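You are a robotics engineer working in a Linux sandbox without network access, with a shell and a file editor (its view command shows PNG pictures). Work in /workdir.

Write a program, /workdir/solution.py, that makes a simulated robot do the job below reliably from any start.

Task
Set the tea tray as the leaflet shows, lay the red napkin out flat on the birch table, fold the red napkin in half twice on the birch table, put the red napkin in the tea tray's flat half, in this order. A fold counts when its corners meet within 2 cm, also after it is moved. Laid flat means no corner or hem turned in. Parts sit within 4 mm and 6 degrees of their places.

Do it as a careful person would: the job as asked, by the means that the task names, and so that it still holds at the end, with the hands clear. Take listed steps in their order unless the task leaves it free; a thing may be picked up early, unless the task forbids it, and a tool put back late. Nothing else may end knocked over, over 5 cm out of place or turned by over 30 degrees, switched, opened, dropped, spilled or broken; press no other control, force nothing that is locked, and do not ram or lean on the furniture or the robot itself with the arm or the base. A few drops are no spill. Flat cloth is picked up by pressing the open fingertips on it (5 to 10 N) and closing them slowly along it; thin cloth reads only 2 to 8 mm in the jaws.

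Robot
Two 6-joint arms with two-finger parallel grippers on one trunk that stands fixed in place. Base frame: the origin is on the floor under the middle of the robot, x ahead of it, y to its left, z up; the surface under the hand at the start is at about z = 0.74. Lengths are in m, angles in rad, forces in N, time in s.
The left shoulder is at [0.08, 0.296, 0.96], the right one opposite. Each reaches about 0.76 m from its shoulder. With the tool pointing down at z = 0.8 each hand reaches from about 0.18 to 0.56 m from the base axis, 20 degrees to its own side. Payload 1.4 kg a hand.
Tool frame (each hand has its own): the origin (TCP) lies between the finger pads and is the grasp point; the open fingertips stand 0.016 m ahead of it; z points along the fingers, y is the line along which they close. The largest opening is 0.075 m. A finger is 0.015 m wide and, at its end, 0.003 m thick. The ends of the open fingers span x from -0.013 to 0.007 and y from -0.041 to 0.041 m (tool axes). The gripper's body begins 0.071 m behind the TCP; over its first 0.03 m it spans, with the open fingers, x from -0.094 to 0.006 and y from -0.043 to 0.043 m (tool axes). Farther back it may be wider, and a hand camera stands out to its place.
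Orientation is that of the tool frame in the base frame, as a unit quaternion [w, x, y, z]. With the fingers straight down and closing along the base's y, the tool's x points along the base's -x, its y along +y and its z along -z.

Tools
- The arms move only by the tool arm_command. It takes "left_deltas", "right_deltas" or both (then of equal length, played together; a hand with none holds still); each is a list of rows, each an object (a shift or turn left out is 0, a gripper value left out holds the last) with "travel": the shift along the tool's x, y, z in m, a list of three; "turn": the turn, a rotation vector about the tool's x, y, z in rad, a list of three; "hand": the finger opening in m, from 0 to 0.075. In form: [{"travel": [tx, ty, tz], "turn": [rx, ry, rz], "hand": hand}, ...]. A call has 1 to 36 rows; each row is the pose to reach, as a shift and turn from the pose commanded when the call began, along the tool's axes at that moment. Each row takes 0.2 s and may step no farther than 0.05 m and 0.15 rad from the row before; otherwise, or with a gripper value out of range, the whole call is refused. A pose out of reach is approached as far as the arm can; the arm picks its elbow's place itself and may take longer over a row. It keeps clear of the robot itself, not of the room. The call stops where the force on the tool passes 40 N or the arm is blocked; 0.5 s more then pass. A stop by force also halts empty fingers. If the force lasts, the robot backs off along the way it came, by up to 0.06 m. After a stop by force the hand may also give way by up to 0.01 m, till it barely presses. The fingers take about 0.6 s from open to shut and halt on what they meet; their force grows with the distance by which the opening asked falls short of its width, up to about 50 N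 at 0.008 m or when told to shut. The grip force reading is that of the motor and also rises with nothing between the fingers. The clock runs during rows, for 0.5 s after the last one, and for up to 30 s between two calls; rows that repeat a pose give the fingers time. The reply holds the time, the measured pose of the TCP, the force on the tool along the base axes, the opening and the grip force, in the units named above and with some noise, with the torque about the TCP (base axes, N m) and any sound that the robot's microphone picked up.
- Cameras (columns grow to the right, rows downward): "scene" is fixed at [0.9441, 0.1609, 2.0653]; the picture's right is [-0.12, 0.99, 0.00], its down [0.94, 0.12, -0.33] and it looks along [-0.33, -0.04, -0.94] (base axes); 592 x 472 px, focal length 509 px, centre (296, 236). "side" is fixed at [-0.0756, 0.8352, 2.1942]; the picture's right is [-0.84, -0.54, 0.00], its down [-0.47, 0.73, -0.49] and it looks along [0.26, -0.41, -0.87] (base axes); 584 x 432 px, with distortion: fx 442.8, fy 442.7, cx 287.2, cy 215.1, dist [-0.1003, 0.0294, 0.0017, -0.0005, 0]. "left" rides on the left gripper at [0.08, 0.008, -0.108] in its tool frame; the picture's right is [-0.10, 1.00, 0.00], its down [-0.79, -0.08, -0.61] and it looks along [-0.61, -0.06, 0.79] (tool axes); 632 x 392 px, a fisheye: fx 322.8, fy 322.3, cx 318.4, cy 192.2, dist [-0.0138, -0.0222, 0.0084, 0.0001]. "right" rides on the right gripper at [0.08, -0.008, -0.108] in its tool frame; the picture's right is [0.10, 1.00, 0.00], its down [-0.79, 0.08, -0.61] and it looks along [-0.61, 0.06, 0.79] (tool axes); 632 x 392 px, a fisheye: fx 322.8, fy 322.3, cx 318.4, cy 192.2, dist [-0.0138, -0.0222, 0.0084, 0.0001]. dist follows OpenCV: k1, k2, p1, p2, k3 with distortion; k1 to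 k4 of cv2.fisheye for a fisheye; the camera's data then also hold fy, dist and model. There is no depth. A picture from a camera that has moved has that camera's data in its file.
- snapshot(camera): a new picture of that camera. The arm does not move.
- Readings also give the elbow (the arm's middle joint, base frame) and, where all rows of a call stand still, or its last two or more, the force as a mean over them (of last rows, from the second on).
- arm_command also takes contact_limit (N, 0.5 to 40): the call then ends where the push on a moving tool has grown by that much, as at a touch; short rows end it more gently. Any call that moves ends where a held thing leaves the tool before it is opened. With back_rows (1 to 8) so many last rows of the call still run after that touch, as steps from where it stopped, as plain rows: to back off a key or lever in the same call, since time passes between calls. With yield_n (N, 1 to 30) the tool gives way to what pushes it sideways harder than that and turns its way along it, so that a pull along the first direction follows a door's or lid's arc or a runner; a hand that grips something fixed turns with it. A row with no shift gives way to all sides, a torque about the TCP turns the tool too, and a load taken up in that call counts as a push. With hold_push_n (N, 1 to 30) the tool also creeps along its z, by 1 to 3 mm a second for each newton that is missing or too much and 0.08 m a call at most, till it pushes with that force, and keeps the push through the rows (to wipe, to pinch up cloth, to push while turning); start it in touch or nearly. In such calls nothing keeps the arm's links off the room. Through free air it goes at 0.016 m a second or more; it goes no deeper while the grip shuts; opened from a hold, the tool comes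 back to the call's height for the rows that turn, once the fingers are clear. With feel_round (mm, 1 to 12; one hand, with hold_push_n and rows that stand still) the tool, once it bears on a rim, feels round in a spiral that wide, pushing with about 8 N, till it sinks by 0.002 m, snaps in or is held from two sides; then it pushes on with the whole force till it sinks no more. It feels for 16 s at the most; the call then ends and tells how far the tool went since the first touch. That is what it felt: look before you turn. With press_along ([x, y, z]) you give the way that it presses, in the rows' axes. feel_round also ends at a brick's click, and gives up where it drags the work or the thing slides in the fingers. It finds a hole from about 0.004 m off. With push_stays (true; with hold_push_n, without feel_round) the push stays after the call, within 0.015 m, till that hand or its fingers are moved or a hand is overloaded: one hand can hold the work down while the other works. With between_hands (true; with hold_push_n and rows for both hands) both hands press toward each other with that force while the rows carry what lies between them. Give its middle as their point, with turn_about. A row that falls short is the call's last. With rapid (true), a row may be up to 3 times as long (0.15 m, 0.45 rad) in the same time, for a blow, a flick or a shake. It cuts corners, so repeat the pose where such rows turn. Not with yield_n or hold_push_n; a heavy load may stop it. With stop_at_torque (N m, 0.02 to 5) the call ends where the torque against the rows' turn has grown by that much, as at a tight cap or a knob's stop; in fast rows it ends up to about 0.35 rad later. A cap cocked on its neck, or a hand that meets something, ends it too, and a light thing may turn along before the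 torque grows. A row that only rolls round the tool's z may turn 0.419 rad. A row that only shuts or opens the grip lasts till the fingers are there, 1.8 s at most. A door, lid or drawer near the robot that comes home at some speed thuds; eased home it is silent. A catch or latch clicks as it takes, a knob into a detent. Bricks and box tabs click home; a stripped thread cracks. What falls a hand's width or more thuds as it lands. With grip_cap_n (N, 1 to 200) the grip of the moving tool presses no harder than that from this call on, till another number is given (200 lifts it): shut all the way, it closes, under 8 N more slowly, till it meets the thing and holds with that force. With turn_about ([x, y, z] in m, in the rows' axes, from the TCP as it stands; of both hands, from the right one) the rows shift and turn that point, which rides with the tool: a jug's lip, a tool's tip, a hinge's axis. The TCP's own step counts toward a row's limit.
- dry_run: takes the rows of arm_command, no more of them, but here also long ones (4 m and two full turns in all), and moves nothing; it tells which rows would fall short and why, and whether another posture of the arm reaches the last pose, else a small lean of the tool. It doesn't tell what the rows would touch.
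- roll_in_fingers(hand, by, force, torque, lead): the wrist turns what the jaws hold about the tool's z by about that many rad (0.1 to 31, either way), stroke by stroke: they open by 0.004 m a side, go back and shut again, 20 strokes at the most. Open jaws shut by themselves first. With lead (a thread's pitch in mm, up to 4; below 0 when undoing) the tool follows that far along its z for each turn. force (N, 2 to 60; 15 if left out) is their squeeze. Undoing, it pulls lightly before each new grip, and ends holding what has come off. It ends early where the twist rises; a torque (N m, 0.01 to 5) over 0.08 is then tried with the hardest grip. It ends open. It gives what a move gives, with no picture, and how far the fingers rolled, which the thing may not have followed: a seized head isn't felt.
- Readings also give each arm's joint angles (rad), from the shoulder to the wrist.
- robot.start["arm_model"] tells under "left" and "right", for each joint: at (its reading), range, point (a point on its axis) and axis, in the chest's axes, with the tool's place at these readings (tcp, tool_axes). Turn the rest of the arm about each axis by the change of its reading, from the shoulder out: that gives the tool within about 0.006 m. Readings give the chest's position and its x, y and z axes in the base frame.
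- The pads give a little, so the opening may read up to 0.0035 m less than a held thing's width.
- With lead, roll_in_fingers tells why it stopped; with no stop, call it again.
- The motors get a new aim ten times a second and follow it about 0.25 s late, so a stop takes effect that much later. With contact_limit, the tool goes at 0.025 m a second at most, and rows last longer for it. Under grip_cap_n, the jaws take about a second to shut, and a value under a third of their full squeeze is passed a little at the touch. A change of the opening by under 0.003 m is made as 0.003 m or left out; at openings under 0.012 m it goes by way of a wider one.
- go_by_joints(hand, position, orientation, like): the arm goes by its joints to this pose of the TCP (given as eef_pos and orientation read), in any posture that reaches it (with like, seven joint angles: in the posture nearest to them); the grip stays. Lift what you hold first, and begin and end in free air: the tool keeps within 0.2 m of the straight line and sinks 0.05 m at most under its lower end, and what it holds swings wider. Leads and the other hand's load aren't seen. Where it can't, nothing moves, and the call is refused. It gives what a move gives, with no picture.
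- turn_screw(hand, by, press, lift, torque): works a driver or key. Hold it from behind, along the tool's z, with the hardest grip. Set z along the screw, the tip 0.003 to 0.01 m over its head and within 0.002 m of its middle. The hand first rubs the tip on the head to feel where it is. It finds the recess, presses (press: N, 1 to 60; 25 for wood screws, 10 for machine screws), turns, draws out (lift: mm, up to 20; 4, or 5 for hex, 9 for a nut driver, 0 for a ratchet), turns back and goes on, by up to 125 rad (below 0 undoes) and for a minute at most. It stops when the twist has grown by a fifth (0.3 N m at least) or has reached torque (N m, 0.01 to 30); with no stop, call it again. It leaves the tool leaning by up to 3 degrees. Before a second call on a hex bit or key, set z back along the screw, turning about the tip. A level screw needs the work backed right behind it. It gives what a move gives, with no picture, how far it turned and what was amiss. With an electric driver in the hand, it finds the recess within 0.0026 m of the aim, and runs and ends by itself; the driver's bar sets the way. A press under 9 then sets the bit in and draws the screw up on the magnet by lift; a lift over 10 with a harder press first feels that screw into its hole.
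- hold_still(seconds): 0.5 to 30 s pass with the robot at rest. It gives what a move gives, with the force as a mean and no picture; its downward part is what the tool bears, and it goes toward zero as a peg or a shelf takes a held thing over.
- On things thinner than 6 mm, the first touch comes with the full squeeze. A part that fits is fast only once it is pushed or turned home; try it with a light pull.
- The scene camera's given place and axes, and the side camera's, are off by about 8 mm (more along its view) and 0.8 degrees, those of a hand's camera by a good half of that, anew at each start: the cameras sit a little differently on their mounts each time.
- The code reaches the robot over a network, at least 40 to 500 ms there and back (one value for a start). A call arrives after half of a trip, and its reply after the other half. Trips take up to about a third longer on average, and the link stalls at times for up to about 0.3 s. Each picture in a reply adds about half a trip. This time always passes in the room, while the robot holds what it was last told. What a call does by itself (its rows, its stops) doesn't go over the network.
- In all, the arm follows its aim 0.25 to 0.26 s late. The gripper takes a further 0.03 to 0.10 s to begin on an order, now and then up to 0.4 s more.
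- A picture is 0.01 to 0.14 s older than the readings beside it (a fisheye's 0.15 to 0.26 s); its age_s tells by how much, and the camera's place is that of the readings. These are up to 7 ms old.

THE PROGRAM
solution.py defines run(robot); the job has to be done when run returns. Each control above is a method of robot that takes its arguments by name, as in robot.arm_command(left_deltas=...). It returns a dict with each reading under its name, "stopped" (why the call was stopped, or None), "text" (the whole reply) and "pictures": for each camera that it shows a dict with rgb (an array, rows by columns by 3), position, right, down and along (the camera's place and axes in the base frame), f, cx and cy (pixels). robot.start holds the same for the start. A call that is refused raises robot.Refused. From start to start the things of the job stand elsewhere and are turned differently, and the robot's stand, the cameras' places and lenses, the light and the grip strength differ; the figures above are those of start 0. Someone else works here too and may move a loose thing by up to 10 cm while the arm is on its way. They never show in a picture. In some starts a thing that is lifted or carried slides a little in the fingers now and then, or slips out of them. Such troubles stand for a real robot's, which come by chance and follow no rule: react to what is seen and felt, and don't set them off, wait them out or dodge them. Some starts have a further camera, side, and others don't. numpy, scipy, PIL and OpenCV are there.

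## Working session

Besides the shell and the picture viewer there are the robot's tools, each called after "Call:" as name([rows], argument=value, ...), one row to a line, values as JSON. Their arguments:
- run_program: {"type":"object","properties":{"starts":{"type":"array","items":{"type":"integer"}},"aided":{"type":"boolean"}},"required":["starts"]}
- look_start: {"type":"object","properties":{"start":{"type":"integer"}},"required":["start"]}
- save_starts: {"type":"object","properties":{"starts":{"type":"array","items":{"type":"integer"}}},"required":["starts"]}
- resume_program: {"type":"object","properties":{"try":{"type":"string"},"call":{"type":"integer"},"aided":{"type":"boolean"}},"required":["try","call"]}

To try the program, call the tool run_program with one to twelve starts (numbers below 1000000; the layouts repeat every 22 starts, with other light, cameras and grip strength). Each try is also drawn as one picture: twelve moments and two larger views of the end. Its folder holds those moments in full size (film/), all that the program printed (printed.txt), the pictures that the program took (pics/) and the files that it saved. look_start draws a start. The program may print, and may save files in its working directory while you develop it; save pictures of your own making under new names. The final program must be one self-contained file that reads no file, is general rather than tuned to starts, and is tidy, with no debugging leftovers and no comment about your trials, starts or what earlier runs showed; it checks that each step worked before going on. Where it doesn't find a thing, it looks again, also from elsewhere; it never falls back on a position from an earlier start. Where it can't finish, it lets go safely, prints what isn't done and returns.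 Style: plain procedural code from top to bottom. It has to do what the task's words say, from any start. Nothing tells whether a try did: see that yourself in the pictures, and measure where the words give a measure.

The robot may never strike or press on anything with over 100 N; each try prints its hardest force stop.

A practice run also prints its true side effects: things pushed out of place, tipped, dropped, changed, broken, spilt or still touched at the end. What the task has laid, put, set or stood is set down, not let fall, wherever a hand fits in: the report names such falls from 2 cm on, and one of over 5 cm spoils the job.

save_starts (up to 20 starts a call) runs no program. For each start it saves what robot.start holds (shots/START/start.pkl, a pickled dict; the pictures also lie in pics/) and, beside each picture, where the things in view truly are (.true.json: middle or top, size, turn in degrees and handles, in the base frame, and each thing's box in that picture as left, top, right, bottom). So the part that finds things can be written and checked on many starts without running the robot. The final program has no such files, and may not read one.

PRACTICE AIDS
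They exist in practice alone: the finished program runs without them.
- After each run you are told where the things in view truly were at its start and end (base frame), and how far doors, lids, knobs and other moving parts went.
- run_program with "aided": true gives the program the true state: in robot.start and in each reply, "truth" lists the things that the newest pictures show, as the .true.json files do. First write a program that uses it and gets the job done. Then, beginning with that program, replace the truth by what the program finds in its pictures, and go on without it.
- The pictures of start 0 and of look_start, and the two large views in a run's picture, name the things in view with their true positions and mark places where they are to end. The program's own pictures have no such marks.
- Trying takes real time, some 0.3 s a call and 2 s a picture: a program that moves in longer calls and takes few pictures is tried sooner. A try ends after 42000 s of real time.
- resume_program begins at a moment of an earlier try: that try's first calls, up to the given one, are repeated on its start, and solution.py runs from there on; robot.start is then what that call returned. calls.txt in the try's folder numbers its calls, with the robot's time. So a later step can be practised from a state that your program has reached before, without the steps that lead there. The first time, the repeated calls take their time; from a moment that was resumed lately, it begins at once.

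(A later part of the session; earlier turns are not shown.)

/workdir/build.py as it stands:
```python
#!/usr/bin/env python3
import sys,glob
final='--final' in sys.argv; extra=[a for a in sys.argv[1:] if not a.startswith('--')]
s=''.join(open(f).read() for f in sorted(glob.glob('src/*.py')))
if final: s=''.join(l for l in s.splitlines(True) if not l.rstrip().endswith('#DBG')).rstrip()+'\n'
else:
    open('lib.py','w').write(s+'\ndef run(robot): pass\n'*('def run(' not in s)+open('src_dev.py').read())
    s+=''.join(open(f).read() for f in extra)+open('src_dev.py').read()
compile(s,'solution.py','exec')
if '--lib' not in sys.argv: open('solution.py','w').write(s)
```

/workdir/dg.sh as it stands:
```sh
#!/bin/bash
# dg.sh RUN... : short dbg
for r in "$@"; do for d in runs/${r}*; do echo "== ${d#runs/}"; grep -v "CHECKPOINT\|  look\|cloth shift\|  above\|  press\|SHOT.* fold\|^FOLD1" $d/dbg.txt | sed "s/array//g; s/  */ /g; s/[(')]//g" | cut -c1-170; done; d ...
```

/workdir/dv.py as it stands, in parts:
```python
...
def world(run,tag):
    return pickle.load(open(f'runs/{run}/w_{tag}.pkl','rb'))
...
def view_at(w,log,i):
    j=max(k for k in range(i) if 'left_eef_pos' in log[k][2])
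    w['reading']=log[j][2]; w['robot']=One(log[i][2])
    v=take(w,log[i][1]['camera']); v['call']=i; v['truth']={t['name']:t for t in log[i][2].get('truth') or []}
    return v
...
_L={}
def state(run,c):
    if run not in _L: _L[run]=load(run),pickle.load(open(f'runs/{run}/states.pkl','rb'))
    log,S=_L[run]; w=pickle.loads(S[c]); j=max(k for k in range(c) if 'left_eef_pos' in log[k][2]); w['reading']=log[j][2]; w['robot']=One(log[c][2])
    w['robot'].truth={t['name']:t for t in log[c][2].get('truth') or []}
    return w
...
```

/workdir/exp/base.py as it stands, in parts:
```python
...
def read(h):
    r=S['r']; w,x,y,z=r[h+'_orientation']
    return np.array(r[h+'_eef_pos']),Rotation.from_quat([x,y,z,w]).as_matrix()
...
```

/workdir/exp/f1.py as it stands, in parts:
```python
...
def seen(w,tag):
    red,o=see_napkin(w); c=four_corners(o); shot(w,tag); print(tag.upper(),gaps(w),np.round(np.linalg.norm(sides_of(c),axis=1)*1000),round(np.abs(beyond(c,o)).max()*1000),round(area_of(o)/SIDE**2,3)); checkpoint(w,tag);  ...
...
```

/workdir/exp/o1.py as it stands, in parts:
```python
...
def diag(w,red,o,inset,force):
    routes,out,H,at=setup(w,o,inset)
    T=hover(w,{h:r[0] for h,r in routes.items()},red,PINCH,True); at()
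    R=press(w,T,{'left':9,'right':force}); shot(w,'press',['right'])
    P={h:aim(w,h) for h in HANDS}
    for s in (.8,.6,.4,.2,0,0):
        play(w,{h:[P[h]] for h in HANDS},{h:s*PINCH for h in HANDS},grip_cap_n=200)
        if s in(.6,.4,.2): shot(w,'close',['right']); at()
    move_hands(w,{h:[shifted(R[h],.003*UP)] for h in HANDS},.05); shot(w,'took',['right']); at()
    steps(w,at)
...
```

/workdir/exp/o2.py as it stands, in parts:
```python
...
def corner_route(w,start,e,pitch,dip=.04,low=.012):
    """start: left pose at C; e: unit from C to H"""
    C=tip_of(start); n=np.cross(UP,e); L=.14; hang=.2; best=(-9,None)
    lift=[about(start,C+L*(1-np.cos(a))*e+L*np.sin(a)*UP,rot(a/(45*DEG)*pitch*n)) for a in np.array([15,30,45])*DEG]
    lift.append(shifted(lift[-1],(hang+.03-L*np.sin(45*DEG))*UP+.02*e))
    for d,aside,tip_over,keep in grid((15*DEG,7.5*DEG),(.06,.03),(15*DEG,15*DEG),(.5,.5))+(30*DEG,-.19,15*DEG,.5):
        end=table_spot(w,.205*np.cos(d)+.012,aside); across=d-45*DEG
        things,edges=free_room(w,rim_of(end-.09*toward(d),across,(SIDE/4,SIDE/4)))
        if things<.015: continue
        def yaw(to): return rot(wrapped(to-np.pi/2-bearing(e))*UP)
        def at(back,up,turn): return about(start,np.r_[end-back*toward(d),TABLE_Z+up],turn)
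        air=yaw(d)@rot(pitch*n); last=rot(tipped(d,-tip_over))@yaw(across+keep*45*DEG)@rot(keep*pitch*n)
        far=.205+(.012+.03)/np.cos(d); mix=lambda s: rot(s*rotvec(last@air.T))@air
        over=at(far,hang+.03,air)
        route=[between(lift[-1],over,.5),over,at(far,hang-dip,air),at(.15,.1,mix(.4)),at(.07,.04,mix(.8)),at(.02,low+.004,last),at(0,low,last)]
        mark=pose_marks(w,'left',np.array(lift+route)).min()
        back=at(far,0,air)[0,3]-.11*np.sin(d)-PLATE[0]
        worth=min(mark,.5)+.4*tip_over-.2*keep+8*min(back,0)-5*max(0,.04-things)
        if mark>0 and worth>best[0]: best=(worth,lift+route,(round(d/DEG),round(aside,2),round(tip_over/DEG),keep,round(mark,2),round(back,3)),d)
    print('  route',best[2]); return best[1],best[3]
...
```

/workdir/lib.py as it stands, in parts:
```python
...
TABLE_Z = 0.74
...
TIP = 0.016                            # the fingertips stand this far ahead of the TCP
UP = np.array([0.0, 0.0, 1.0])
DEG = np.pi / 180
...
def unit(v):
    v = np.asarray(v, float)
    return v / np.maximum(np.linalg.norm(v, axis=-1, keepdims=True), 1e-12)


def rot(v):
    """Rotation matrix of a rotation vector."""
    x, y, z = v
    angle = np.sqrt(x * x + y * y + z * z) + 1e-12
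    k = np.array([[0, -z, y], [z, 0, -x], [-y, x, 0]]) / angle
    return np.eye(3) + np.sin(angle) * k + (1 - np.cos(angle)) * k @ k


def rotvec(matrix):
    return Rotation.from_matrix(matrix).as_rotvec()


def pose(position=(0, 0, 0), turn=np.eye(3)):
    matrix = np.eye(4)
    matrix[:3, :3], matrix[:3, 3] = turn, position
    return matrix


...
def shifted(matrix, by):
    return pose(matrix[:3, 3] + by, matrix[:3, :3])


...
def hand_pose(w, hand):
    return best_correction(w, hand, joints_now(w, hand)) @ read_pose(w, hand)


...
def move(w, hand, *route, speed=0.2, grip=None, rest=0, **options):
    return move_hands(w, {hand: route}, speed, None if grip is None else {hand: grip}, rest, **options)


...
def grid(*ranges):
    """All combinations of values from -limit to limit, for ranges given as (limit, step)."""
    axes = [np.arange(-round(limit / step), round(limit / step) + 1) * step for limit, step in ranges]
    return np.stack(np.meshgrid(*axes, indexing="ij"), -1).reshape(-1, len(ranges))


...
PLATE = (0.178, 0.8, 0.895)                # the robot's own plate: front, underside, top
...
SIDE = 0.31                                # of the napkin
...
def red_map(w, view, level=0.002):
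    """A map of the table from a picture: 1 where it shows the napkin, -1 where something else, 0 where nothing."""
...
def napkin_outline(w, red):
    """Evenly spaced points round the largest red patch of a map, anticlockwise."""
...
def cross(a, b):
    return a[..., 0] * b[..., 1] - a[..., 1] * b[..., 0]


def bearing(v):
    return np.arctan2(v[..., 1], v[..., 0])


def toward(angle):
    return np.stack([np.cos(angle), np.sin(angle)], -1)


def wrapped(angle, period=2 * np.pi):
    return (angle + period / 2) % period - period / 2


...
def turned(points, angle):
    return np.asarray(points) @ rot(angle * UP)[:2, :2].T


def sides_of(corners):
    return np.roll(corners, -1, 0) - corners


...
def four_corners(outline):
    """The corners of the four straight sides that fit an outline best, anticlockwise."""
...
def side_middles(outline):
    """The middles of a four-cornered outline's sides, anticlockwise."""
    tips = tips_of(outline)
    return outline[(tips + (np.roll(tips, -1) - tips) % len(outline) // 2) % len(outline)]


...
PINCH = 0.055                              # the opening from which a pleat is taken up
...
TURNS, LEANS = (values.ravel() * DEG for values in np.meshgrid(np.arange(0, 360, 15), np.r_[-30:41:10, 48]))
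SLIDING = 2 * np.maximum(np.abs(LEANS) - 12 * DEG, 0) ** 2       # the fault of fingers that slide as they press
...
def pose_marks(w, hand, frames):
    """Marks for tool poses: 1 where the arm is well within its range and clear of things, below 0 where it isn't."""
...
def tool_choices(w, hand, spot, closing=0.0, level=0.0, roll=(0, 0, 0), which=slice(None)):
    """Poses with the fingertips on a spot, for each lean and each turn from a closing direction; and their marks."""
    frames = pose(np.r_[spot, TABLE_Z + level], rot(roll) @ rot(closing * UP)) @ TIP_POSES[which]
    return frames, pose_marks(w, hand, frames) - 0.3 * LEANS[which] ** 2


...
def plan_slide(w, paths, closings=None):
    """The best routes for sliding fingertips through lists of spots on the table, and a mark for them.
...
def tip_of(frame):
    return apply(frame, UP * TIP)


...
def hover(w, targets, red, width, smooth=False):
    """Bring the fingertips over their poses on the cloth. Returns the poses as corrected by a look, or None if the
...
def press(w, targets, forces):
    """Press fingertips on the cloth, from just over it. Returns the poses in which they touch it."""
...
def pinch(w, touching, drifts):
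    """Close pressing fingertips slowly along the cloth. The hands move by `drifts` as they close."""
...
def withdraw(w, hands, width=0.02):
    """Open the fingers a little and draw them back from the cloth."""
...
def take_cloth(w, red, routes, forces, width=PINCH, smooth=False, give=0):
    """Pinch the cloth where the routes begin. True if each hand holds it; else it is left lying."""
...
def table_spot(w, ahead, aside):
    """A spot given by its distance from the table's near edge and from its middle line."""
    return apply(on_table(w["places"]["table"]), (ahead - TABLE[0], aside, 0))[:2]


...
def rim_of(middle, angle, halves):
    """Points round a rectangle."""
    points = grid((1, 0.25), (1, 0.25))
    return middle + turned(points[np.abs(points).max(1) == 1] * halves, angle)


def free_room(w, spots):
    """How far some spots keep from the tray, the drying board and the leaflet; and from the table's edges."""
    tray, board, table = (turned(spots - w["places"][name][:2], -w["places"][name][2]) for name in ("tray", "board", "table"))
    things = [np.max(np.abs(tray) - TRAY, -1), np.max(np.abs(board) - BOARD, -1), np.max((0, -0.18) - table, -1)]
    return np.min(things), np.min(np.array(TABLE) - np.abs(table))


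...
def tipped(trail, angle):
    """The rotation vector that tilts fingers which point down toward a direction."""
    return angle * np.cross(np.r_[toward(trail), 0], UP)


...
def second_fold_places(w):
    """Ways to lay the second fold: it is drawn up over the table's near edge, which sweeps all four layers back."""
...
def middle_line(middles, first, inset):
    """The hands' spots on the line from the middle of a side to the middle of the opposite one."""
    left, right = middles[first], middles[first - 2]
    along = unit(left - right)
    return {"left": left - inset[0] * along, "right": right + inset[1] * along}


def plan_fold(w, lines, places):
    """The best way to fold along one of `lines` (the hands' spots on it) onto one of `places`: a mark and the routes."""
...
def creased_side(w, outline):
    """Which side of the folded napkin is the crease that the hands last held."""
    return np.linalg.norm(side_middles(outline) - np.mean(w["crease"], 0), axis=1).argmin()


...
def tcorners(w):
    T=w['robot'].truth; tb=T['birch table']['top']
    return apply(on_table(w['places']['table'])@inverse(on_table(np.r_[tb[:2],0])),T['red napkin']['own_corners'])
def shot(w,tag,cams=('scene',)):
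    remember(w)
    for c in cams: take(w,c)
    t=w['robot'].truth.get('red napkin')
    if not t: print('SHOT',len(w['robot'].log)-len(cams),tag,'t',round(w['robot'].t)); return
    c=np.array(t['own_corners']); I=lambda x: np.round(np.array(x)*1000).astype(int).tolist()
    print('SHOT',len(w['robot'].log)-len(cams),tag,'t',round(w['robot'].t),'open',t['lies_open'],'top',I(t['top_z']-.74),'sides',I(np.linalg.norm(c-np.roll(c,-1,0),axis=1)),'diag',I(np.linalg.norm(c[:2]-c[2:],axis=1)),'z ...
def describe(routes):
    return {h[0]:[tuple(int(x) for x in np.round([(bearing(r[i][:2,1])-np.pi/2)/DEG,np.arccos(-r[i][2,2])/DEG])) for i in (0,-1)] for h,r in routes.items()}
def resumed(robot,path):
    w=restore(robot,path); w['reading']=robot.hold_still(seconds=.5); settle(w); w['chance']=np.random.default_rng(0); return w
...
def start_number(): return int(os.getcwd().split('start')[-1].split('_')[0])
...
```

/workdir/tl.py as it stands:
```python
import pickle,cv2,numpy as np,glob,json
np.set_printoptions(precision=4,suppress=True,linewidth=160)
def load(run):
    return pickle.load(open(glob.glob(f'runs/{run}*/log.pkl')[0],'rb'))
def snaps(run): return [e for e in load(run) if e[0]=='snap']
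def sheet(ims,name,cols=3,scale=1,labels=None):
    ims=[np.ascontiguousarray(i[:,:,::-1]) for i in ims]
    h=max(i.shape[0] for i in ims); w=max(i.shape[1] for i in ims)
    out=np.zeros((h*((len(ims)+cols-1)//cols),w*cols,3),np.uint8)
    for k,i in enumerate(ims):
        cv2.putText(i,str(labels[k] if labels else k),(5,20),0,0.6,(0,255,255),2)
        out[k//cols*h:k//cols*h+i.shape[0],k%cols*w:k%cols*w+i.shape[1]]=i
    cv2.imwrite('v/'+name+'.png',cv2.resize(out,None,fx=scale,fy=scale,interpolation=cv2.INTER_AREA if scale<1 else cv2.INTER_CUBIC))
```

```bash
cd /workdir; cat dv.py | head -50; cat > t62.py <<'E'
from dv import *
import dv,time
exec(open('exp/o2.py').read())
for run,c in [('054_start198',145),('054_start207',155),('054_start208',170),('054_start218',186),('049_start176',449),('049_start179',458),('049_start182',499),('049_start185',679)]:
    w=state(run,c); v=view_at(w,dv._L[run][0],c); red=red_map(w,v); o=napkin_outline(w,red); t=time.time()
    line=middle_line(side_middles(o),creased_side(w,o),(.012,.009))
    m,r=plan_fold(w,[line],second_fold_places(w)); print(run,np.round(w['places']['table'][:2],2),round(m,2),r and describe(r),round(time.time()-t,1))
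    try:
        if r: corner_route(w,r['left'][0],np.r_[unit(line['right']-line['left']),0],35*DEG)
    except IndexError: print('none')
    dv._L.clear()
E
python3 t62.py
```

```text
import pickle,cv2,numpy as np,glob,json
from lib import *
from tl import sheet
np.set_printoptions(precision=4,suppress=True,linewidth=170)
def load(run): return pickle.load(open(glob.glob(f'runs/{run}/log.pkl')[0],'rb'))
def world(run,tag):
    return pickle.load(open(f'runs/{run}/w_{tag}.pkl','rb'))
class One:
    def __init__(s,r): s.r=r; s.log=[]
    def snapshot(s,camera): return s.r
def view_at(w,log,i):
    j=max(k for k in range(i) if 'left_eef_pos' in log[k][2])
    w['reading']=log[j][2]; w['robot']=One(log[i][2])
    v=take(w,log[i][1]['camera']); v['call']=i; v['truth']={t['name']:t for t in log[i][2].get('truth') or []}
    return v
def views(w,log,names=None):
    return [view_at(w,log,i) for i,e in enumerate(log) if e[0]=='snapshot' and (names is None or e[1]['camera'] in names)]
def draw(view,outline,good=None,scale=2,camera=None,im=None,color=None):
    if im is None: im=cv2.resize(np.clip(view['rgb'],0,255).astype(np.uint8),None,fx=scale,fy=scale,interpolation=cv2.INTER_CUBIC)
    px=project(view,outline[:,:3],camera)
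    for k,p in enumerate(px):
        if abs(p).max()<3000:
            c=color or ((0,255,0) if good is None or good[k] else (255,0,255))
            cv2.circle(im,tuple(np.round(((p+.5)*scale-.5)*16).astype(int)),16,c,-1,cv2.LINE_AA,4)
    return im
def alltruth(log):
    T={}
    for e in log:
        for t in e[2].get('truth') or []: T.setdefault(t['name'],t)
    return T
import io,contextlib
def quiet(f,*a,**k):
    o=io.StringIO()
    with contextlib.redirect_stdout(o): r=f(*a,**k)
    return r,o.getvalue()
_L={}
def state(run,c):
    if run not in _L: _L[run]=load(run),pickle.load(open(f'runs/{run}/states.pkl','rb'))
    log,S=_L[run]; w=pickle.loads(S[c]); j=max(k for k in range(c) if 'left_eef_pos' in log[k][2]); w['reading']=log[j][2]; w['robot']=One(log[c][2])
    w['robot'].truth={t['name']:t for t in log[c][2].get('truth') or []}
    return w
def calls(run):
    if run not in _L: _L[run]=load(run),pickle.load(open(f'runs/{run}/states.pkl','rb'))
    return sorted(_L[run][1])
def overlay(w,v,name,frame=None,size=200,scale=2):
    f=w['parts'][name] if frame is None else frame
    o=part_outline(name,f,v['pose'][:3,3]); o=o[~hidden(o[:,:3],v['pose'][:3,3],drums_of({name:f}))]
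    vv=dict(v,rgb=255*(v['rgb']/255)**.7); im=draw(vv,o,scale=scale,color=(255,0,255))
    c=project(v,apply(f,UP*height(name)/2))
    return cv2.getRectSubPix(im,(int(size*scale),int(size*scale)),tuple(float(a) for a in c*scale))
054_start198 [0.63 0.17] 0.8 {'l': [(-53, 30), (-90, 41)], 'r': [(-233, 30), (90, 41)]} 0.5
none
054_start207 [0.64 0.17] 0.73 {'l': [(-65, 40), (-90, 41)], 'r': [(-245, 20), (90, 41)]} 1.2
none
054_start208 [0.64 0.21] 0.74 {'l': [(-59, 40), (-90, 41)], 'r': [(-239, 20), (90, 41)]} 0.6
none
054_start218 [0.67 0.12] 0.44 {'l': [(-49, 30), (-75, 41)], 'r': [(-49, 30), (-92, 35)]} 2.1
none
049_start176 [0.63 0.16] 0.74 {'l': [(-49, 40), (-90, 41)], 'r': [(-229, 20), (90, 41)]} 0.5
none
049_start179 [0.64 0.12] 0.78 {'l': [(-77, 30), (-90, 41)], 'r': [(-257, 30), (90, 41)]} 0.8
none
049_start182 [0.73 0.17] 0.69 {'l': [(-58, 40), (-90, 41)], 'r': [(-238, 20), (90, 22)]} 0.5
none
049_start185 [0.64 0.17] 0.56 {'l': [(-60, 20), (-90, 48)], 'r': [(-60, 30), (-90, 36)]} 2.0
none
```

```bash
cd /workdir; sed -i 's/        if mark>0 and worth>best\[0\]: best=(worth,lift+route,(round(d\/DEG),round(aside,2),round(tip_over\/DEG),keep,round(mark,2),round(back,3)),d)/        if worth+5*min(mark,0)>best[0]: best=(worth+5*min(mark,0),lift+route,(round(d\/DEG),round(float(aside),2),round(tip_over\/DEG),float(keep),round(float(back),3),np.round(pose_marks(w,"left",np.array(lift+route)),1)),d)/; s/best=(-9,None)/best=(-99,None)/' exp/o2.py; python3 t62.py; python3 -c "
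from dv import *
w=world('054_start208','fold1'); print(w['arms']['left']['range'], w['arms']['left']['wrist'], w['arms']['left']['link'], w['arms']['left']['upper'], w['arms']['left']['fore'],w['arms']['left']['base'],w['arms']['left']['shoulder'])"
```

```text
054_start198 [0.63 0.17] 0.8 {'l': [(-53, 30), (-90, 41)], 'r': [(-233, 30), (90, 41)]} 0.5
  route (15, -0.22, 30, 0.0, -0.004, array([  1. ,  -0.8,  -6.1, -10.9,  -5.5,  -3.4,  -2.5,   1. ,   0.3,  -3.8,  -4.9]))
054_start207 [0.64 0.17] 0.73 {'l': [(-65, 40), (-90, 41)], 'r': [(-245, 20), (90, 41)]} 1.2
  route (15, -0.25, 30, 0.0, 0.003, array([ 1. ,  0.5, -5. , -9.7, -5.2, -2. ,  0.3,  1. ,  0.5, -4.6, -5.8]))
054_start208 [0.64 0.21] 0.74 {'l': [(-59, 40), (-90, 41)], 'r': [(-239, 20), (90, 41)]} 0.5
  route (15, -0.25, 30, 0.0, 0.004, array([  1. ,  -0.7,  -6.2, -11.2,  -4.5,  -1.7,   1. ,   1. ,   1. ,  -4.1,  -5.4]))
054_start218 [0.67 0.12] 0.44 {'l': [(-49, 30), (-75, 41)], 'r': [(-49, 30), (-92, 35)]} 2.1
  route (15, -0.25, 30, 0.0, 0.036, array([ 1. ,  0.3, -5. , -9.9, -8.6, -8.6, -6.6, -3.1, -4.5, -8.4, -9.6]))
049_start176 [0.63 0.16] 0.74 {'l': [(-49, 40), (-90, 41)], 'r': [(-229, 20), (90, 41)]} 0.4
  route (15, -0.22, 30, 0.0, -0.005, array([ 1. ,  1. , -3.8, -8.6, -3.2, -2.5,  1. ,  1. ,  1. , -3.9, -5.1]))
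049_start179 [0.64 0.12] 0.78 {'l': [(-77, 30), (-90, 41)], 'r': [(-257, 30), (90, 41)]} 0.7
  route (15, -0.22, 30, 0.0, -0.002, array([  0.8,  -3.6,  -8.9, -13.6,  -9.1,  -6. ,  -4. ,  -0.6,  -2.1,  -5.9,  -7.1]))
049_start182 [0.73 0.17] 0.69 {'l': [(-58, 40), (-90, 41)], 'r': [(-238, 20), (90, 22)]} 0.4
  route (22, -0.25, 30, 0.0, 0.076, array([ 1. ,  0.3, -4.9, -9.6, -6.9, -5.8, -3.9, -0.6, -3.1, -8.2, -9.5]))
049_start185 [0.64 0.17] 0.56 {'l': [(-60, 20), (-90, 48)], 'r': [(-60, 30), (-90, 36)]} 2.0
none
[[-2.5831  3.0194]
 [-1.5359  2.0595]
 [ 0.0349  3.0543]
 [-1.5359  1.5359]
 [ 0.0349  3.1067]
 [-2.0595  2.0595]] [-0.0441  0.0001 -0.1662] 0.07401271570976187 0.2639795608222353 0.25222832860890304 [0.06   0.2999 0.9192] [ 0.02   -0.      0.0409]
```

```bash
cd /workdir; cat > exp/o2.py <<'E'
STATE={207:'054_start207',208:'054_start208',198:'054_start198',218:'054_start218',201:'054_start201'}
def report(w):
    red,o=seen(w,'fold2'); c=four_corners(o); k=np.linalg.norm(c-tcorners(w)[:,:2].mean(0),axis=1).argmin()
    print('  at',np.round(turned(tcorners(w)[:,:2]-c[k],-bearing(sides_of(c)[k]))*1000).astype(int).tolist())
    return red,o
def about(frame,tip,turn): return pose(tip-turn@frame[:3,2]*TIP,turn@frame[:3,:3])
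SQUARE=np.flatnonzero(abs(wrapped(TURNS,np.pi))<.01)
def corner_route(w,hand,C,e,pitch,dip=.04,low=.012,sides=(1,-1)):
    n=np.cross(UP,e); L=.14; hang=.2; best=(-99,None); C=np.r_[C,TABLE_Z]
    starts,marks=tool_choices(w,hand,C[:2],bearing(e)+np.pi/2,which=SQUARE); marks=marks-SLIDING[SQUARE]
    for start,m0,lean in zip(starts,marks,LEANS[SQUARE]):
      if m0<.3: continue
      lift=[about(start,C+L*(1-np.cos(a))*e+L*np.sin(a)*UP,rot(a/(45*DEG)*pitch*n)) for a in np.array([15,30,45])*DEG]
      lift.append(shifted(lift[-1],(hang+.03-L*np.sin(45*DEG))*UP+.02*e))
      if pose_marks(w,hand,np.array(lift)).min()<0: continue
      for side in sides:
       for d,aside,tip_over in grid((15*DEG,15*DEG),(.05,.05),(15*DEG,15*DEG))+(30*DEG,-.19,15*DEG):
        end=table_spot(w,.205*np.cos(d)+.012,aside)
        things,edges=free_room(w,rim_of(end-.09*toward(d),d-45*DEG,(SIDE/4,SIDE/4)))
        if things<.015: continue
        turn=wrapped(d+side*np.pi/2-bearing(e))
        def at(back,up,turn): return about(start,np.r_[end-back*toward(d),TABLE_Z+up],turn)
        air=rot(turn*UP)@rot(pitch*n); last=rot(tipped(d-side*135*DEG,tip_over))@rot((turn+side*45*DEG)*UP)
        far=.205+(.012+.03)/np.cos(d); mix=lambda s: rot(s*rotvec(last@air.T))@air
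        over=at(far,hang+.03,air); half=about(start,(tip_of(lift[-1])+tip_of(over))/2,rot(turn/2*UP)@rot(pitch*n))
        route=[half,over,at(far,hang-dip,air),at(.15,.1,mix(.4)),at(.07,.04,mix(.8)),at(.02,low+.004,last),at(0,low,last)]
        ms=pose_marks(w,hand,np.array(lift+route)); mark=ms.min()
        back=tip_of(over)[0]-.11*np.sin(d)-PLATE[0]
        worth=min(mark,.5)+5*min(mark,0)+.4*tip_over+8*min(back,0)-5*max(0,.04-things)-.3*abs(lean)-.1*abs(turn)
        if worth>best[0]: best=(worth,[start]+lift+route,d,(side,round(lean/DEG),round(turn/DEG),round(d/DEG),round(float(aside),2),round(tip_over/DEG),round(float(back),3),np.round(ms,1)))
    print('  route',round(best[0],2),best[3:]); return best[1],best[2]
def conly(w,red,o,inset,force,pitch,sides=(1,-1),hand='right'):
    mid=side_middles(o); k=creased_side(w,o); line=middle_line(mid,k,(.012,inset))
    e=np.r_[unit(line['right']-line['left']),0]
    route,d=corner_route(w,hand,line['left'],e,pitch*DEG,sides=sides)
    if force:
        mark,r=plan_slide(w,{hand:[line['right']]},[bearing(e)+np.pi/2]); print('  H',round(mark,2),describe(r))
        take_cloth(w,red,r,{hand:force},smooth=True); shot(w,'took',[hand])
        withdraw(w,[hand],.02); shot(w,'free',[hand,'scene'])
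    T=hover(w,{hand:route[0]},red,PINCH,not force); shot(w,'above',[hand])
    pinch(w,press(w,T,{hand:9}),{hand:0*UP}); shot(w,'took',[hand,'scene'])
    move(w,hand,*route[1:4],speed=.08,rest=2); shot(w,'mid',[hand,'scene'])
    move(w,hand,route[4],speed=.08,rest=2); shot(w,'hang',[hand,'scene'])
    move(w,hand,*route[5:7],speed=.1,rest=3); shot(w,'over',[hand])
    move(w,hand,*route[7:],speed=.08,rest=2); shot(w,'laid',[hand])
    w['crease']=[tip_of(hand_pose(w,hand))[:2]]*2
    withdraw(w,[hand],.03); report(w)
def run(robot):
    w=resumed(robot,'/workdir/runs/%s/w_fold1.pkl'%STATE[start_number()])
    red,o=seen(w,'fold1')
    f,*a=(conly,.009,12,35); print(f.__name__,a)
    f(w,red,o,*a)
E
./build.py exp/f1.py exp/o2.py; cat > t62.py <<'E'
from dv import *
import dv,time
exec(open('exp/o2.py').read())
for run,c in [('054_start198',145),('054_start207',155),('054_start208',170),('054_start218',186),('049_start182',499)]:
    w=state(run,c); v=view_at(w,dv._L[run][0],c); red=red_map(w,v); o=napkin_outline(w,red); t=time.time()
    line=middle_line(side_middles(o),creased_side(w,o),(.012,.009)); print(run,np.round(w['places']['table'][:2],2))
    for s in (1,-1): corner_route(w,'right',line['left'],np.r_[unit(line['right']-line['left']),0],35*DEG,sides=[s])
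    dv._L.clear()
E
time python3 t62.py
```

```text
054_start198 [0.63 0.17]
  route -99 ()Traceback (most recent call last):
  File "/workdir/t62.py", line 7, in <module>
    for s in (1,-1): corner_route(w,'right',line['left'],np.r_[unit(line['right']-line['left']),0],35*DEG,sides=[s])
                     ~~~~~~~~~~~~^^^^^^^^^^^^^^^^^^^^^^^^^^^^^^^^^^^^^^^^^^^^^^^^^^^^^^^^^^^^^^^^^^^^^^^^^^^^^^^^^^^
  File "<string>", line 31, in corner_route
IndexError: tuple index out of range

real	0m0.731s
user	0m0.816s
sys	0m0.089s
```

```bash
cd /workdir; sed -i 's/^      if pose_marks(w,hand,np.array(lift)).min()<0: continue/      if pose_marks(w,hand,np.array(lift)).min()<0: print("   lift",round(lean\/DEG),np.round(bearing(start[:2,0])\/DEG),np.round(pose_marks(w,hand,np.array(lift)),1),np.round(joint_room(w,hand,np.array(lift)),2)); continue/' exp/o2.py; sed -i 's/^    for start,m0,lean in zip/    print(C,e,np.round(marks,1))\n    for start,m0,lean in zip/' exp/o2.py; python3 t62.py 2>&1 | head -20
```

```text
054_start198 [0.63 0.17]
[ 0.4324 -0.017   0.74  ] [ 0.5986 -0.801   0.    ] [ 0.7  0.7  0.9  0.9  1.   1.   1.   1.   1.   1.   0.9  0.9  0.7  0.7  0.4  0.4 -0.2 -0.9]
   lift -30 -53.0 [ 1.   1.   1.  -2.7] [ 0.36  0.38  0.33 -0.33]
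   lift -30 127.0 [ 1.  -1.  -3.8 -6. ] [ 0.18 -0.11 -0.46 -0.72]
   lift -20 -53.0 [ 1.   1.   1.  -2.9] [ 0.4   0.39  0.31 -0.35]
   lift -20 127.0 [ 1.   0.9 -2.7 -4.9] [ 0.27  0.11 -0.33 -0.59]
   lift -10 -53.0 [ 1.   1.   1.  -3.3] [ 0.43  0.38  0.26 -0.39]
   lift -10 127.0 [ 1.   1.  -1.1 -4.1] [ 0.34  0.2  -0.13 -0.5 ]
   lift 0 -53.0 [ 1.   1.   1.  -3.8] [ 0.44  0.36  0.16 -0.45]
   lift 0 127.0 [ 1.   1.   0.7 -3.6] [ 0.39  0.27  0.08 -0.43]
   lift 10 -53.0 [ 1.   1.   0.1 -4.4] [ 0.42  0.31  0.02 -0.53]
   lift 10 127.0 [ 1.   1.   1.  -3.1] [ 0.43  0.33  0.17 -0.38]
   lift 20 -53.0 [ 1.   1.  -1.9 -5.4] [ 0.38  0.22 -0.23 -0.65]
   lift 20 127.0 [ 1.   1.   1.  -2.8] [ 0.44  0.36  0.23 -0.34]
   lift 30 -53.0 [ 1.   0.4 -4.5 -6.7] [ 0.28  0.04 -0.54 -0.81]
   lift 30 127.0 [ 1.   1.   1.  -2.6] [ 0.42  0.38  0.28 -0.32]
   lift 40 -53.0 [ 1.  -2.2 -6.4 -8.5] [ 0.14 -0.26 -0.76 -1.02]
   lift 40 127.0 [ 1.   1.   1.  -2.5] [ 0.34  0.39  0.31 -0.3 ]
  route -99 ()
Traceback (most recent call last):
```

```bash
cd /workdir; python3 - <<'E'
import re
s=open('exp/o2.py').read()
s=s.replace("    print(C,e,np.round(marks,1))\n","")
s=re.sub(r"      lift.append\(shifted.*\n","",s)
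s=re.sub(r"print\(\"   lift\".*; continue","continue",s)
s=s.replace("half=about(start,(tip_of(lift[-1])+tip_of(over))/2,rot(turn/2*UP)@rot(pitch*n))","half=[about(start,np.r_[((1-s)*tip_of(lift[-1])+s*tip_of(over))[:2],TABLE_Z+z],rot(t*turn*UP)@rot(pitch*n)) for s,t,z in((.4,.15,hang),(.7,.6,hang+.02))]")
s=s.replace("route=[half,over,","route=half+[over,").replace("at(far,hang+.03,air)","at(far,hang+.02,air)")
open('exp/o2.py','w').write(s)
E
time python3 t62.py 2>&1 | head -20
```

```text
054_start198 [0.63 0.17]
  route -0.13 ((1, 0, -172, 45, -0.19, 15, -0.054, array([1. , 1. , 1. , 1. , 1. , 0.5, 1. , 0.6, 1. , 1. , 1. ])),)
  route 0.53 ((-1, 0, -22, 15, -0.24, 15, -0.005, array([1., 1., 1., 1., 1., 1., 1., 1., 1., 1., 1.])),)
054_start207 [0.64 0.17]
  route -0.04 ((1, 0, -160, 45, -0.24, 15, -0.046, array([1. , 1. , 1. , 1. , 1. , 1. , 1. , 0.6, 1. , 1. , 1. ])),)
  route 0.53 ((-1, 10, -10, 15, -0.24, 15, 0.004, array([1., 1., 1., 1., 1., 1., 1., 1., 1., 1., 1.])),)
054_start208 [0.64 0.21]
  route -0.04 ((1, 0, -166, 45, -0.24, 15, -0.045, array([1. , 1. , 1. , 1. , 1. , 0.7, 1. , 0.6, 1. , 1. , 0.9])),)
  route 0.52 ((-1, 10, -16, 15, -0.24, 15, 0.005, array([1. , 1. , 0.6, 1. , 1. , 1. , 1. , 1. , 1. , 1. , 1. ])),)
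054_start218 [0.67 0.12]
  route 0.29 ((1, 0, -176, 45, -0.24, 30, -0.014, array([1. , 1. , 0.6, 1. , 1. , 1. , 1. , 1. , 1. , 1. , 0.6])),)
  route 0.46 ((-1, 0, -11, 30, -0.19, 0, 0.009, array([1. , 1. , 0.6, 0.5, 0.6, 0.6, 0.8, 1. , 1. , 1. , 1. ])),)
049_start182 [0.73 0.17]
  route 0.21 ((1, 0, -167, 45, -0.24, 0, 0.041, array([1. , 1. , 0.9, 1. , 1. , 1. , 1. , 1. , 1. , 1. , 0.7])),)
  route -1.07 ((-1, 10, 13, 45, -0.24, 0, 0.041, array([ 1. ,  1. ,  0.6,  0.8,  0.4,  0.4,  1. ,  1. ,  1. , -0.1, -0.2])),)
real	0m3.800s
user	0m3.427s
sys	0m0.302s
```

```bash
cd /workdir; python3 - <<'E'
s=open('exp/o2.py').read()
s=s.replace("    route,d=corner_route(w,hand,line['left'],e,pitch*DEG,sides=sides)\n","")
s=s.replace("shot(w,'free',[hand,'scene'])\n","shot(w,'free',[hand]); red,o=seen(w,'creased'); mid=side_middles(o); k=creased_side(w,o); print('  C moved',np.round((middle_line(mid,k,(.012,inset))['left']-line['left'])*1000)); line=middle_line(mid,k,(.012,inset))\n    route,d=corner_route(w,hand,line['left'],e,pitch*DEG,sides=sides)\n")
s=s.replace("red,PINCH,not force)","red,PINCH,True)")
open('exp/o2.py','w').write(s)
E
./build.py exp/f1.py exp/o2.py
```

```text
(no output)
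```

Call:
resume_program(try="054_start208", call=170, aided=true)

```text
start 208: the program ran to its end; ended at 411 s after 77 calls; force stops 0; side effects: none; picture: runs/086_start208/film.png
truly, at the start (base frame, m): wooden tea tray middle [0.51, 0.38, 0.751], turned -90.0 degrees; tea cup middle [0.261, 0.623, 0.781], turned 161.0 degrees; mint tea tin middle [0.265, 0.33, 0.776], turned 120.0 degrees; sugar pot middle [0.368, 0.233, 0.767], turned -83.0 degrees; tea infuser middle [0.371, 0.626, 0.772], turned -72.0 degrees; cup lid middle [0.267, 0.42, 0.761], turned 122.0 degrees; sugar pot lid middle [0.294, 0.174, 0.757], turned -114.0 degrees; red napkin middle [0.37, -0.21, 0.757], its own corners [[0.397, -0.118, 0.757], [0.402, -0.218, 0.741], [0.412, -0.364, 0.741], [0.248, -0.178, 0.741]], 37% lying open; birch table top [0.63, 0.22, 0.74], turned -90.0 degrees; tea tray's flat half top [0.51, 0.304, 0.745], turned -90.0 degrees; drying board middle [0.315, 0.39, 0.744], turned -90.0 degrees
truly, at the end (base frame, m): wooden tea tray middle [0.51, 0.38, 0.751], turned -90.0 degrees; tea cup middle [0.261, 0.623, 0.781], turned 161.0 degrees; mint tea tin middle [0.265, 0.33, 0.776], turned 120.0 degrees; sugar pot middle [0.368, 0.233, 0.767], turned -83.0 degrees; tea infuser middle [0.371, 0.626, 0.772], turned -72.0 degrees; cup lid middle [0.267, 0.42, 0.761], turned 122.0 degrees; sugar pot lid middle [0.294, 0.174, 0.757], turned -114.0 degrees; red napkin middle [0.369, -0.032, 0.75], its own corners [[0.275, -0.066, 0.741], [0.275, -0.081, 0.742], [0.275, -0.082, 0.741], [0.278, 0.018, 0.741]], 28% lying open; birch table top [0.63, 0.22, 0.74], turned -90.0 degrees; tea tray's flat half top [0.51, 0.304,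 0.745], turned -90.0 degrees; moisture meter middle [0.25, -0.567, 0.91], turned 90.0 degrees; copper watering jug middle [0.038, -0.631, 0.962], turned -70.0 degrees; drying board middle [0.315, 0.39, 0.744], turned -90.0 degrees; seedling tray middle [0.52, -0.61, 0.934], turned 90.0 degrees
```

Call:
resume_program(try="054_start198", call=145, aided=true)

```text
start 198: the program ran to its end; ended at 440 s after 78 calls; force stops 0; side effects: none; picture: runs/087_start198/film.png
truly, at the start (base frame, m): wooden tea tray middle [0.516, 0.351, 0.751], turned -86.0 degrees; tea cup middle [0.338, 0.543, 0.784], turned 59.0 degrees; mint tea tin middle [0.294, 0.283, 0.778], turned -112.0 degrees; sugar pot middle [0.341, 0.213, 0.77], turned 107.0 degrees; tea infuser middle [0.315, 0.46, 0.775], turned -90.0 degrees; cup lid middle [0.315, 0.37, 0.763], turned -90.0 degrees; sugar pot lid middle [0.285, 0.121, 0.757], turned -139.0 degrees; red napkin middle [0.42, -0.223, 0.756], its own corners [[0.445, -0.117, 0.765], [0.452, -0.228, 0.741], [0.47, -0.364, 0.75], [0.321, -0.165, 0.741]], 35% lying open; birch table top [0.63, 0.17, 0.74], turned -90.0 degrees; tea tray's flat half top [0.522, 0.274, 0.745], turned -86.0 degrees; drying board middle [0.315, 0.34, 0.744], turned -90.0 degrees
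truly, at the end (base frame, m): wooden tea tray middle [0.516, 0.351, 0.751], turned -86.0 degrees; tea cup middle [0.338, 0.543, 0.784], turned 59.0 degrees; mint tea tin middle [0.294, 0.283, 0.778], turned -112.0 degrees; sugar pot middle [0.341, 0.213, 0.77], turned 107.0 degrees; tea infuser middle [0.315, 0.46, 0.775], turned -90.0 degrees; cup lid middle [0.315, 0.37, 0.763], turned -90.0 degrees; sugar pot lid middle [0.285, 0.121, 0.757], turned -139.0 degrees; red napkin middle [0.362, -0.078, 0.75], its own corners [[0.269, -0.099, 0.741], [0.27, -0.124, 0.749], [0.253, -0.099, 0.741], [0.264, -0.041, 0.741]], 28% lying open; birch table top [0.63, 0.17, 0.74], turned -90.0 degrees; tea tray's flat half top [0.522, 0.274, 0.745], turned -86.0 degrees; moisture meter middle [0.25, -0.617, 0.91], turned 90.0 degrees; copper watering jug middle [0.038, -0.681, 0.962], turned -70.0 degrees; drying board middle [0.315, 0.34, 0.744], turned -90.0 degrees; seedling tray middle [0.52, -0.66, 0.934], turned 90.0 degrees; soaking bowl middle [-0.17, -0.63, 0.928], turned 90.0 degrees
```

Call:
resume_program(try="054_start207", call=155, aided=true)

```text
start 207: the program ran to its end; ended at 363 s after 78 calls; force stops 0; side effects: none; picture: runs/088_start207/film.png
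truly, at the start (base frame, m): wooden tea tray middle [0.502, 0.376, 0.751], turned -91.0 degrees; tea cup middle [0.284, 0.558, 0.784], turned 169.0 degrees; mint tea tin middle [0.285, 0.292, 0.778], turned 147.0 degrees; sugar pot middle [0.276, 0.215, 0.77], turned 24.0 degrees; tea infuser middle [0.315, 0.46, 0.775], turned -90.0 degrees; cup lid middle [0.266, 0.382, 0.761], turned -172.0 degrees; sugar pot lid middle [0.315, 0.127, 0.757], turned -90.0 degrees; red napkin middle [0.469, -0.253, 0.758], its own corners [[0.477, -0.165, 0.764], [0.503, -0.249, 0.741], [0.531, -0.391, 0.741], [0.34, -0.208, 0.741]], 36% lying open; birch table top [0.63, 0.17, 0.74], turned -90.0 degrees; tea tray's flat half top [0.501, 0.3, 0.745], turned -91.0 degrees; drying board middle [0.315, 0.34, 0.744], turned -90.0 degrees
truly, at the end (base frame, m): wooden tea tray middle [0.502, 0.376, 0.751], turned -91.0 degrees; tea cup middle [0.284, 0.558, 0.784], turned 169.0 degrees; mint tea tin middle [0.285, 0.292, 0.778], turned 147.0 degrees; sugar pot middle [0.276, 0.215, 0.77], turned 24.0 degrees; tea infuser middle [0.315, 0.46, 0.775], turned -90.0 degrees; cup lid middle [0.266, 0.382, 0.761], turned -172.0 degrees; sugar pot lid middle [0.315, 0.127, 0.757], turned -90.0 degrees; red napkin middle [0.359, -0.079, 0.752], its own corners [[0.288, -0.088, 0.741], [0.288, -0.157, 0.746], [0.255, -0.126, 0.741], [0.295, 0.035, 0.741]], 29% lying open; birch table top [0.63, 0.17, 0.74], turned -90.0 degrees; tea tray's flat half top [0.501, 0.3, 0.745], turned -91.0 degrees; moisture meter middle [0.25, -0.617, 0.91], turned 90.0 degrees; copper watering jug middle [0.038, -0.681, 0.962], turned -70.0 degrees; drying board middle [0.315, 0.34, 0.744], turned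 -90.0 degrees; seedling tray middle [0.52, -0.66, 0.934], turned 90.0 degrees; soaking bowl middle [-0.17, -0.63, 0.928], turned 90.0 degrees
```

```bash
cd /workdir; ./dg.sh 086 087 088 | grep -v "^SHOT.*\(close\|press\|above\)" | cut -c1-150; python3 t55.py 086,087,088 creased,mid,hang,over,laid,fold2 8 0.65
```

```text
== 086_start208
conly [0.009, 12, 35]
 H 0.62 {r: [-58, 0, -58, 0]}
 !! 23 339.9 [stopped in row 1 right hand: the held thing left the tool; the commanded pose is now the measured one]
 pinch {r: 0.0019, [-0. , 1.6, -1.4]}
SHOT 27 took t 343 open 0.49 top 21 sides [260, 10, 268, 3] diag [271, 258] z [1, 3, 1, 1] w [749, 19]
SHOT 32 free t 349 open 0.5 top 21 sides [275, 10, 284, 2] diag [285, 274] z [2, 2, 1, 1] w [749, 201]
SHOT 35 creased t 353 open 0.5 top 21 sides [275, 10, 284, 2] diag [285, 274] z [2, 2, 1, 1] w [749, 745]
CREASED 10:274 20:284 21:9 30:1 31:274 32:284 [161. 285. 150. 317.] 10 0.478
 C moved [ 6. -4.]
 route 0.47 -1, 0, -17, 15, -0.24, 0, 0.005, [1. , 1. , 1. , 1. , 1. , 1. , 1. , 1. , 1. , 1. , 0.6],
 pinch {r: 0.0019, [ 0.9, -2.8, -1.5]}
SHOT 59 took t 384 open 0.47 top 21 sides [294, 6, 301, 1] diag [300, 294] z [2, 2, 1, 1] w [749, 19]
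SHOT 62 mid t 387 open 0.33 top 121 sides [263, 7, 265, 2] diag [267, 261] z [2, 3, 1, 1] w [749, 19]
SHOT 65 hang t 390 open 0.14 top 214 sides [50, 12, 81, 79] diag [43, 89] z [3, 10, 2, 9] w [749, 19]
SHOT 68 over t 393 open 0.13 top 233 sides [54, 14, 86, 79] diag [44, 97] z [21, 29, 21, 28] w [749, 19]
SHOT 70 laid t 399 open 0.26 top 34 sides [15, 1, 99, 84] diag [15, 99] z [1, 2, 1, 1] w [749, 19]
FOLD2 10:15 20:15 21:1 30:84 31:99 32:100 [149. 163. 169. 151.] 23 0.261
 at [[-8, 16], [-1, 2], [-1, 1], [-40, 93]]
== 087_start198
conly [0.009, 12, 35]
 H 0.62 {r: [-53, 0, -53, 0]}
 pinch {r: 0.0063, [-1.1, 1.9, -0.5]}
SHOT 28 took t 358 open 0.48 top 26 sides [256, 21, 276, 1] diag [276, 257] z [2, 8, 1, 1] w [751, 19]
SHOT 33 free t 365 open 0.49 top 28 sides [261, 21, 281, 1] diag [281, 261] z [2, 8, 1, 1] w [751, 196]
SHOT 36 creased t 371 open 0.49 top 28 sides [261, 21, 281, 1] diag [281, 261] z [2, 8, 1, 1] w [751, 747]
CREASED 10:261 20:280 21:21 30:1 31:261 32:280 [151. 285. 153. 317.] 12 0.47
 C moved [ 9. -1.]
 route 0.53 -1, 0, -22, 15, -0.24, 15, -0.005, [1., 1., 1., 1., 1., 1., 1., 1., 1., 1., 1.],
 !! 56 404.4 [stopped in row 1 right hand: the held thing left the tool; the commanded pose is now the measured one]
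 pinch {r: 0.0019, [ 2. , -1.7, -1.1]}
SHOT 60 took t 408 open 0.45 top 38 sides [263, 20, 281, 2] diag [282, 263] z [2, 8, 1, 1] w [751, 19]
SHOT 63 mid t 412 open 0.33 top 118 sides [245, 20, 261, 3] diag [261, 245] z [2, 8, 1, 1] w [751, 19]
SHOT 66 hang t 416 open 0.13 top 214 sides [42, 19, 61, 42] diag [33, 76] z [3, 11, 1, 1] w [751, 19]
SHOT 69 over t 420 open 0.13 top 235 sides [42, 30, 53, 49] diag [31, 79] z [23, 31, 18, 21] w [751, 19]
SHOT 71 laid t 427 open 0.27 top 31 sides [25, 30, 59, 58] diag [16, 83] z [1, 9, 1, 1] w [751, 19]
FOLD2 10:26 20:16 21:31 30:58 31:83 32:59 [168. 155. 169. 141.] 15 0.255
 at [[13, 21], [26, -1], [-1, 13], [-18, 70]]
== 088_start207
conly [0.009, 12, 35]
 H 0.62 {r: [-65, 0, -65, 0]}
 !! 22 294.3 [stopped in row 1 right hand: the held thing left the tool; the commanded pose is now the measured one]
 pinch {r: 0.0019, [-1. , 1.9, -1.9]}
SHOT 28 took t 300 open 0.5 top 22 sides [264, 30, 299, 13] diag [291, 273] z [1, 7, 1, 2] w [747, 19]
SHOT 33 free t 305 open 0.5 top 19 sides [279, 21, 303, 8] diag [298, 285] z [2, 7, 1, 2] w [747, 198]
SHOT 36 creased t 309 open 0.5 top 19 sides [279, 21, 303, 8] diag [298, 285] z [2, 7, 1, 2] w [747, 750]
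CREASED 10:279 20:297 21:20 30:7 31:284 32:303 [154. 305. 156. 310.] 6 0.496
 C moved [-1. -2.]
 route 0.53 -1, 10, -10, 15, -0.24, 15, 0.004, [1., 1., 1., 1., 1., 1., 1., 1., 1., 1., 1.],
 !! 56 336.5 [stopped in row 1 right hand: the held thing left the tool; the commanded pose is now the measured one]
 pinch {r: 0.0019, [ 1.8, 0.3, -1.4]}
SHOT 60 took t 339 open 0.45 top 39 sides [264, 28, 302, 12] diag [290, 276] z [2, 8, 1, 1] w [747, 19]
SHOT 63 mid t 342 open 0.33 top 108 sides [228, 29, 287, 37] diag [251, 264] z [2, 7, 1, 2] w [747, 19]
SHOT 66 hang t 345 open 0.17 top 205 sides [61, 37, 96, 54] diag [51, 114] z [22, 28, 1, 1] w [747, 19]
SHOT 69 over t 347 open 0.17 top 227 sides [75, 60, 92, 75] diag [36, 146] z [44, 52, 18, 14] w [747, 19]
SHOT 71 laid t 353 open 0.29 top 43 sides [69, 47, 162, 120] diag [50, 189] z [1, 6, 1, 1] w [747, 19]
FOLD2 10:69 20:50 21:45 30:123 31:192 32:165 [148. 128. 207. 196.] 15 0.28
 at [[13, 66], [29, -2], [-10, 21], [-8, 187]]
```

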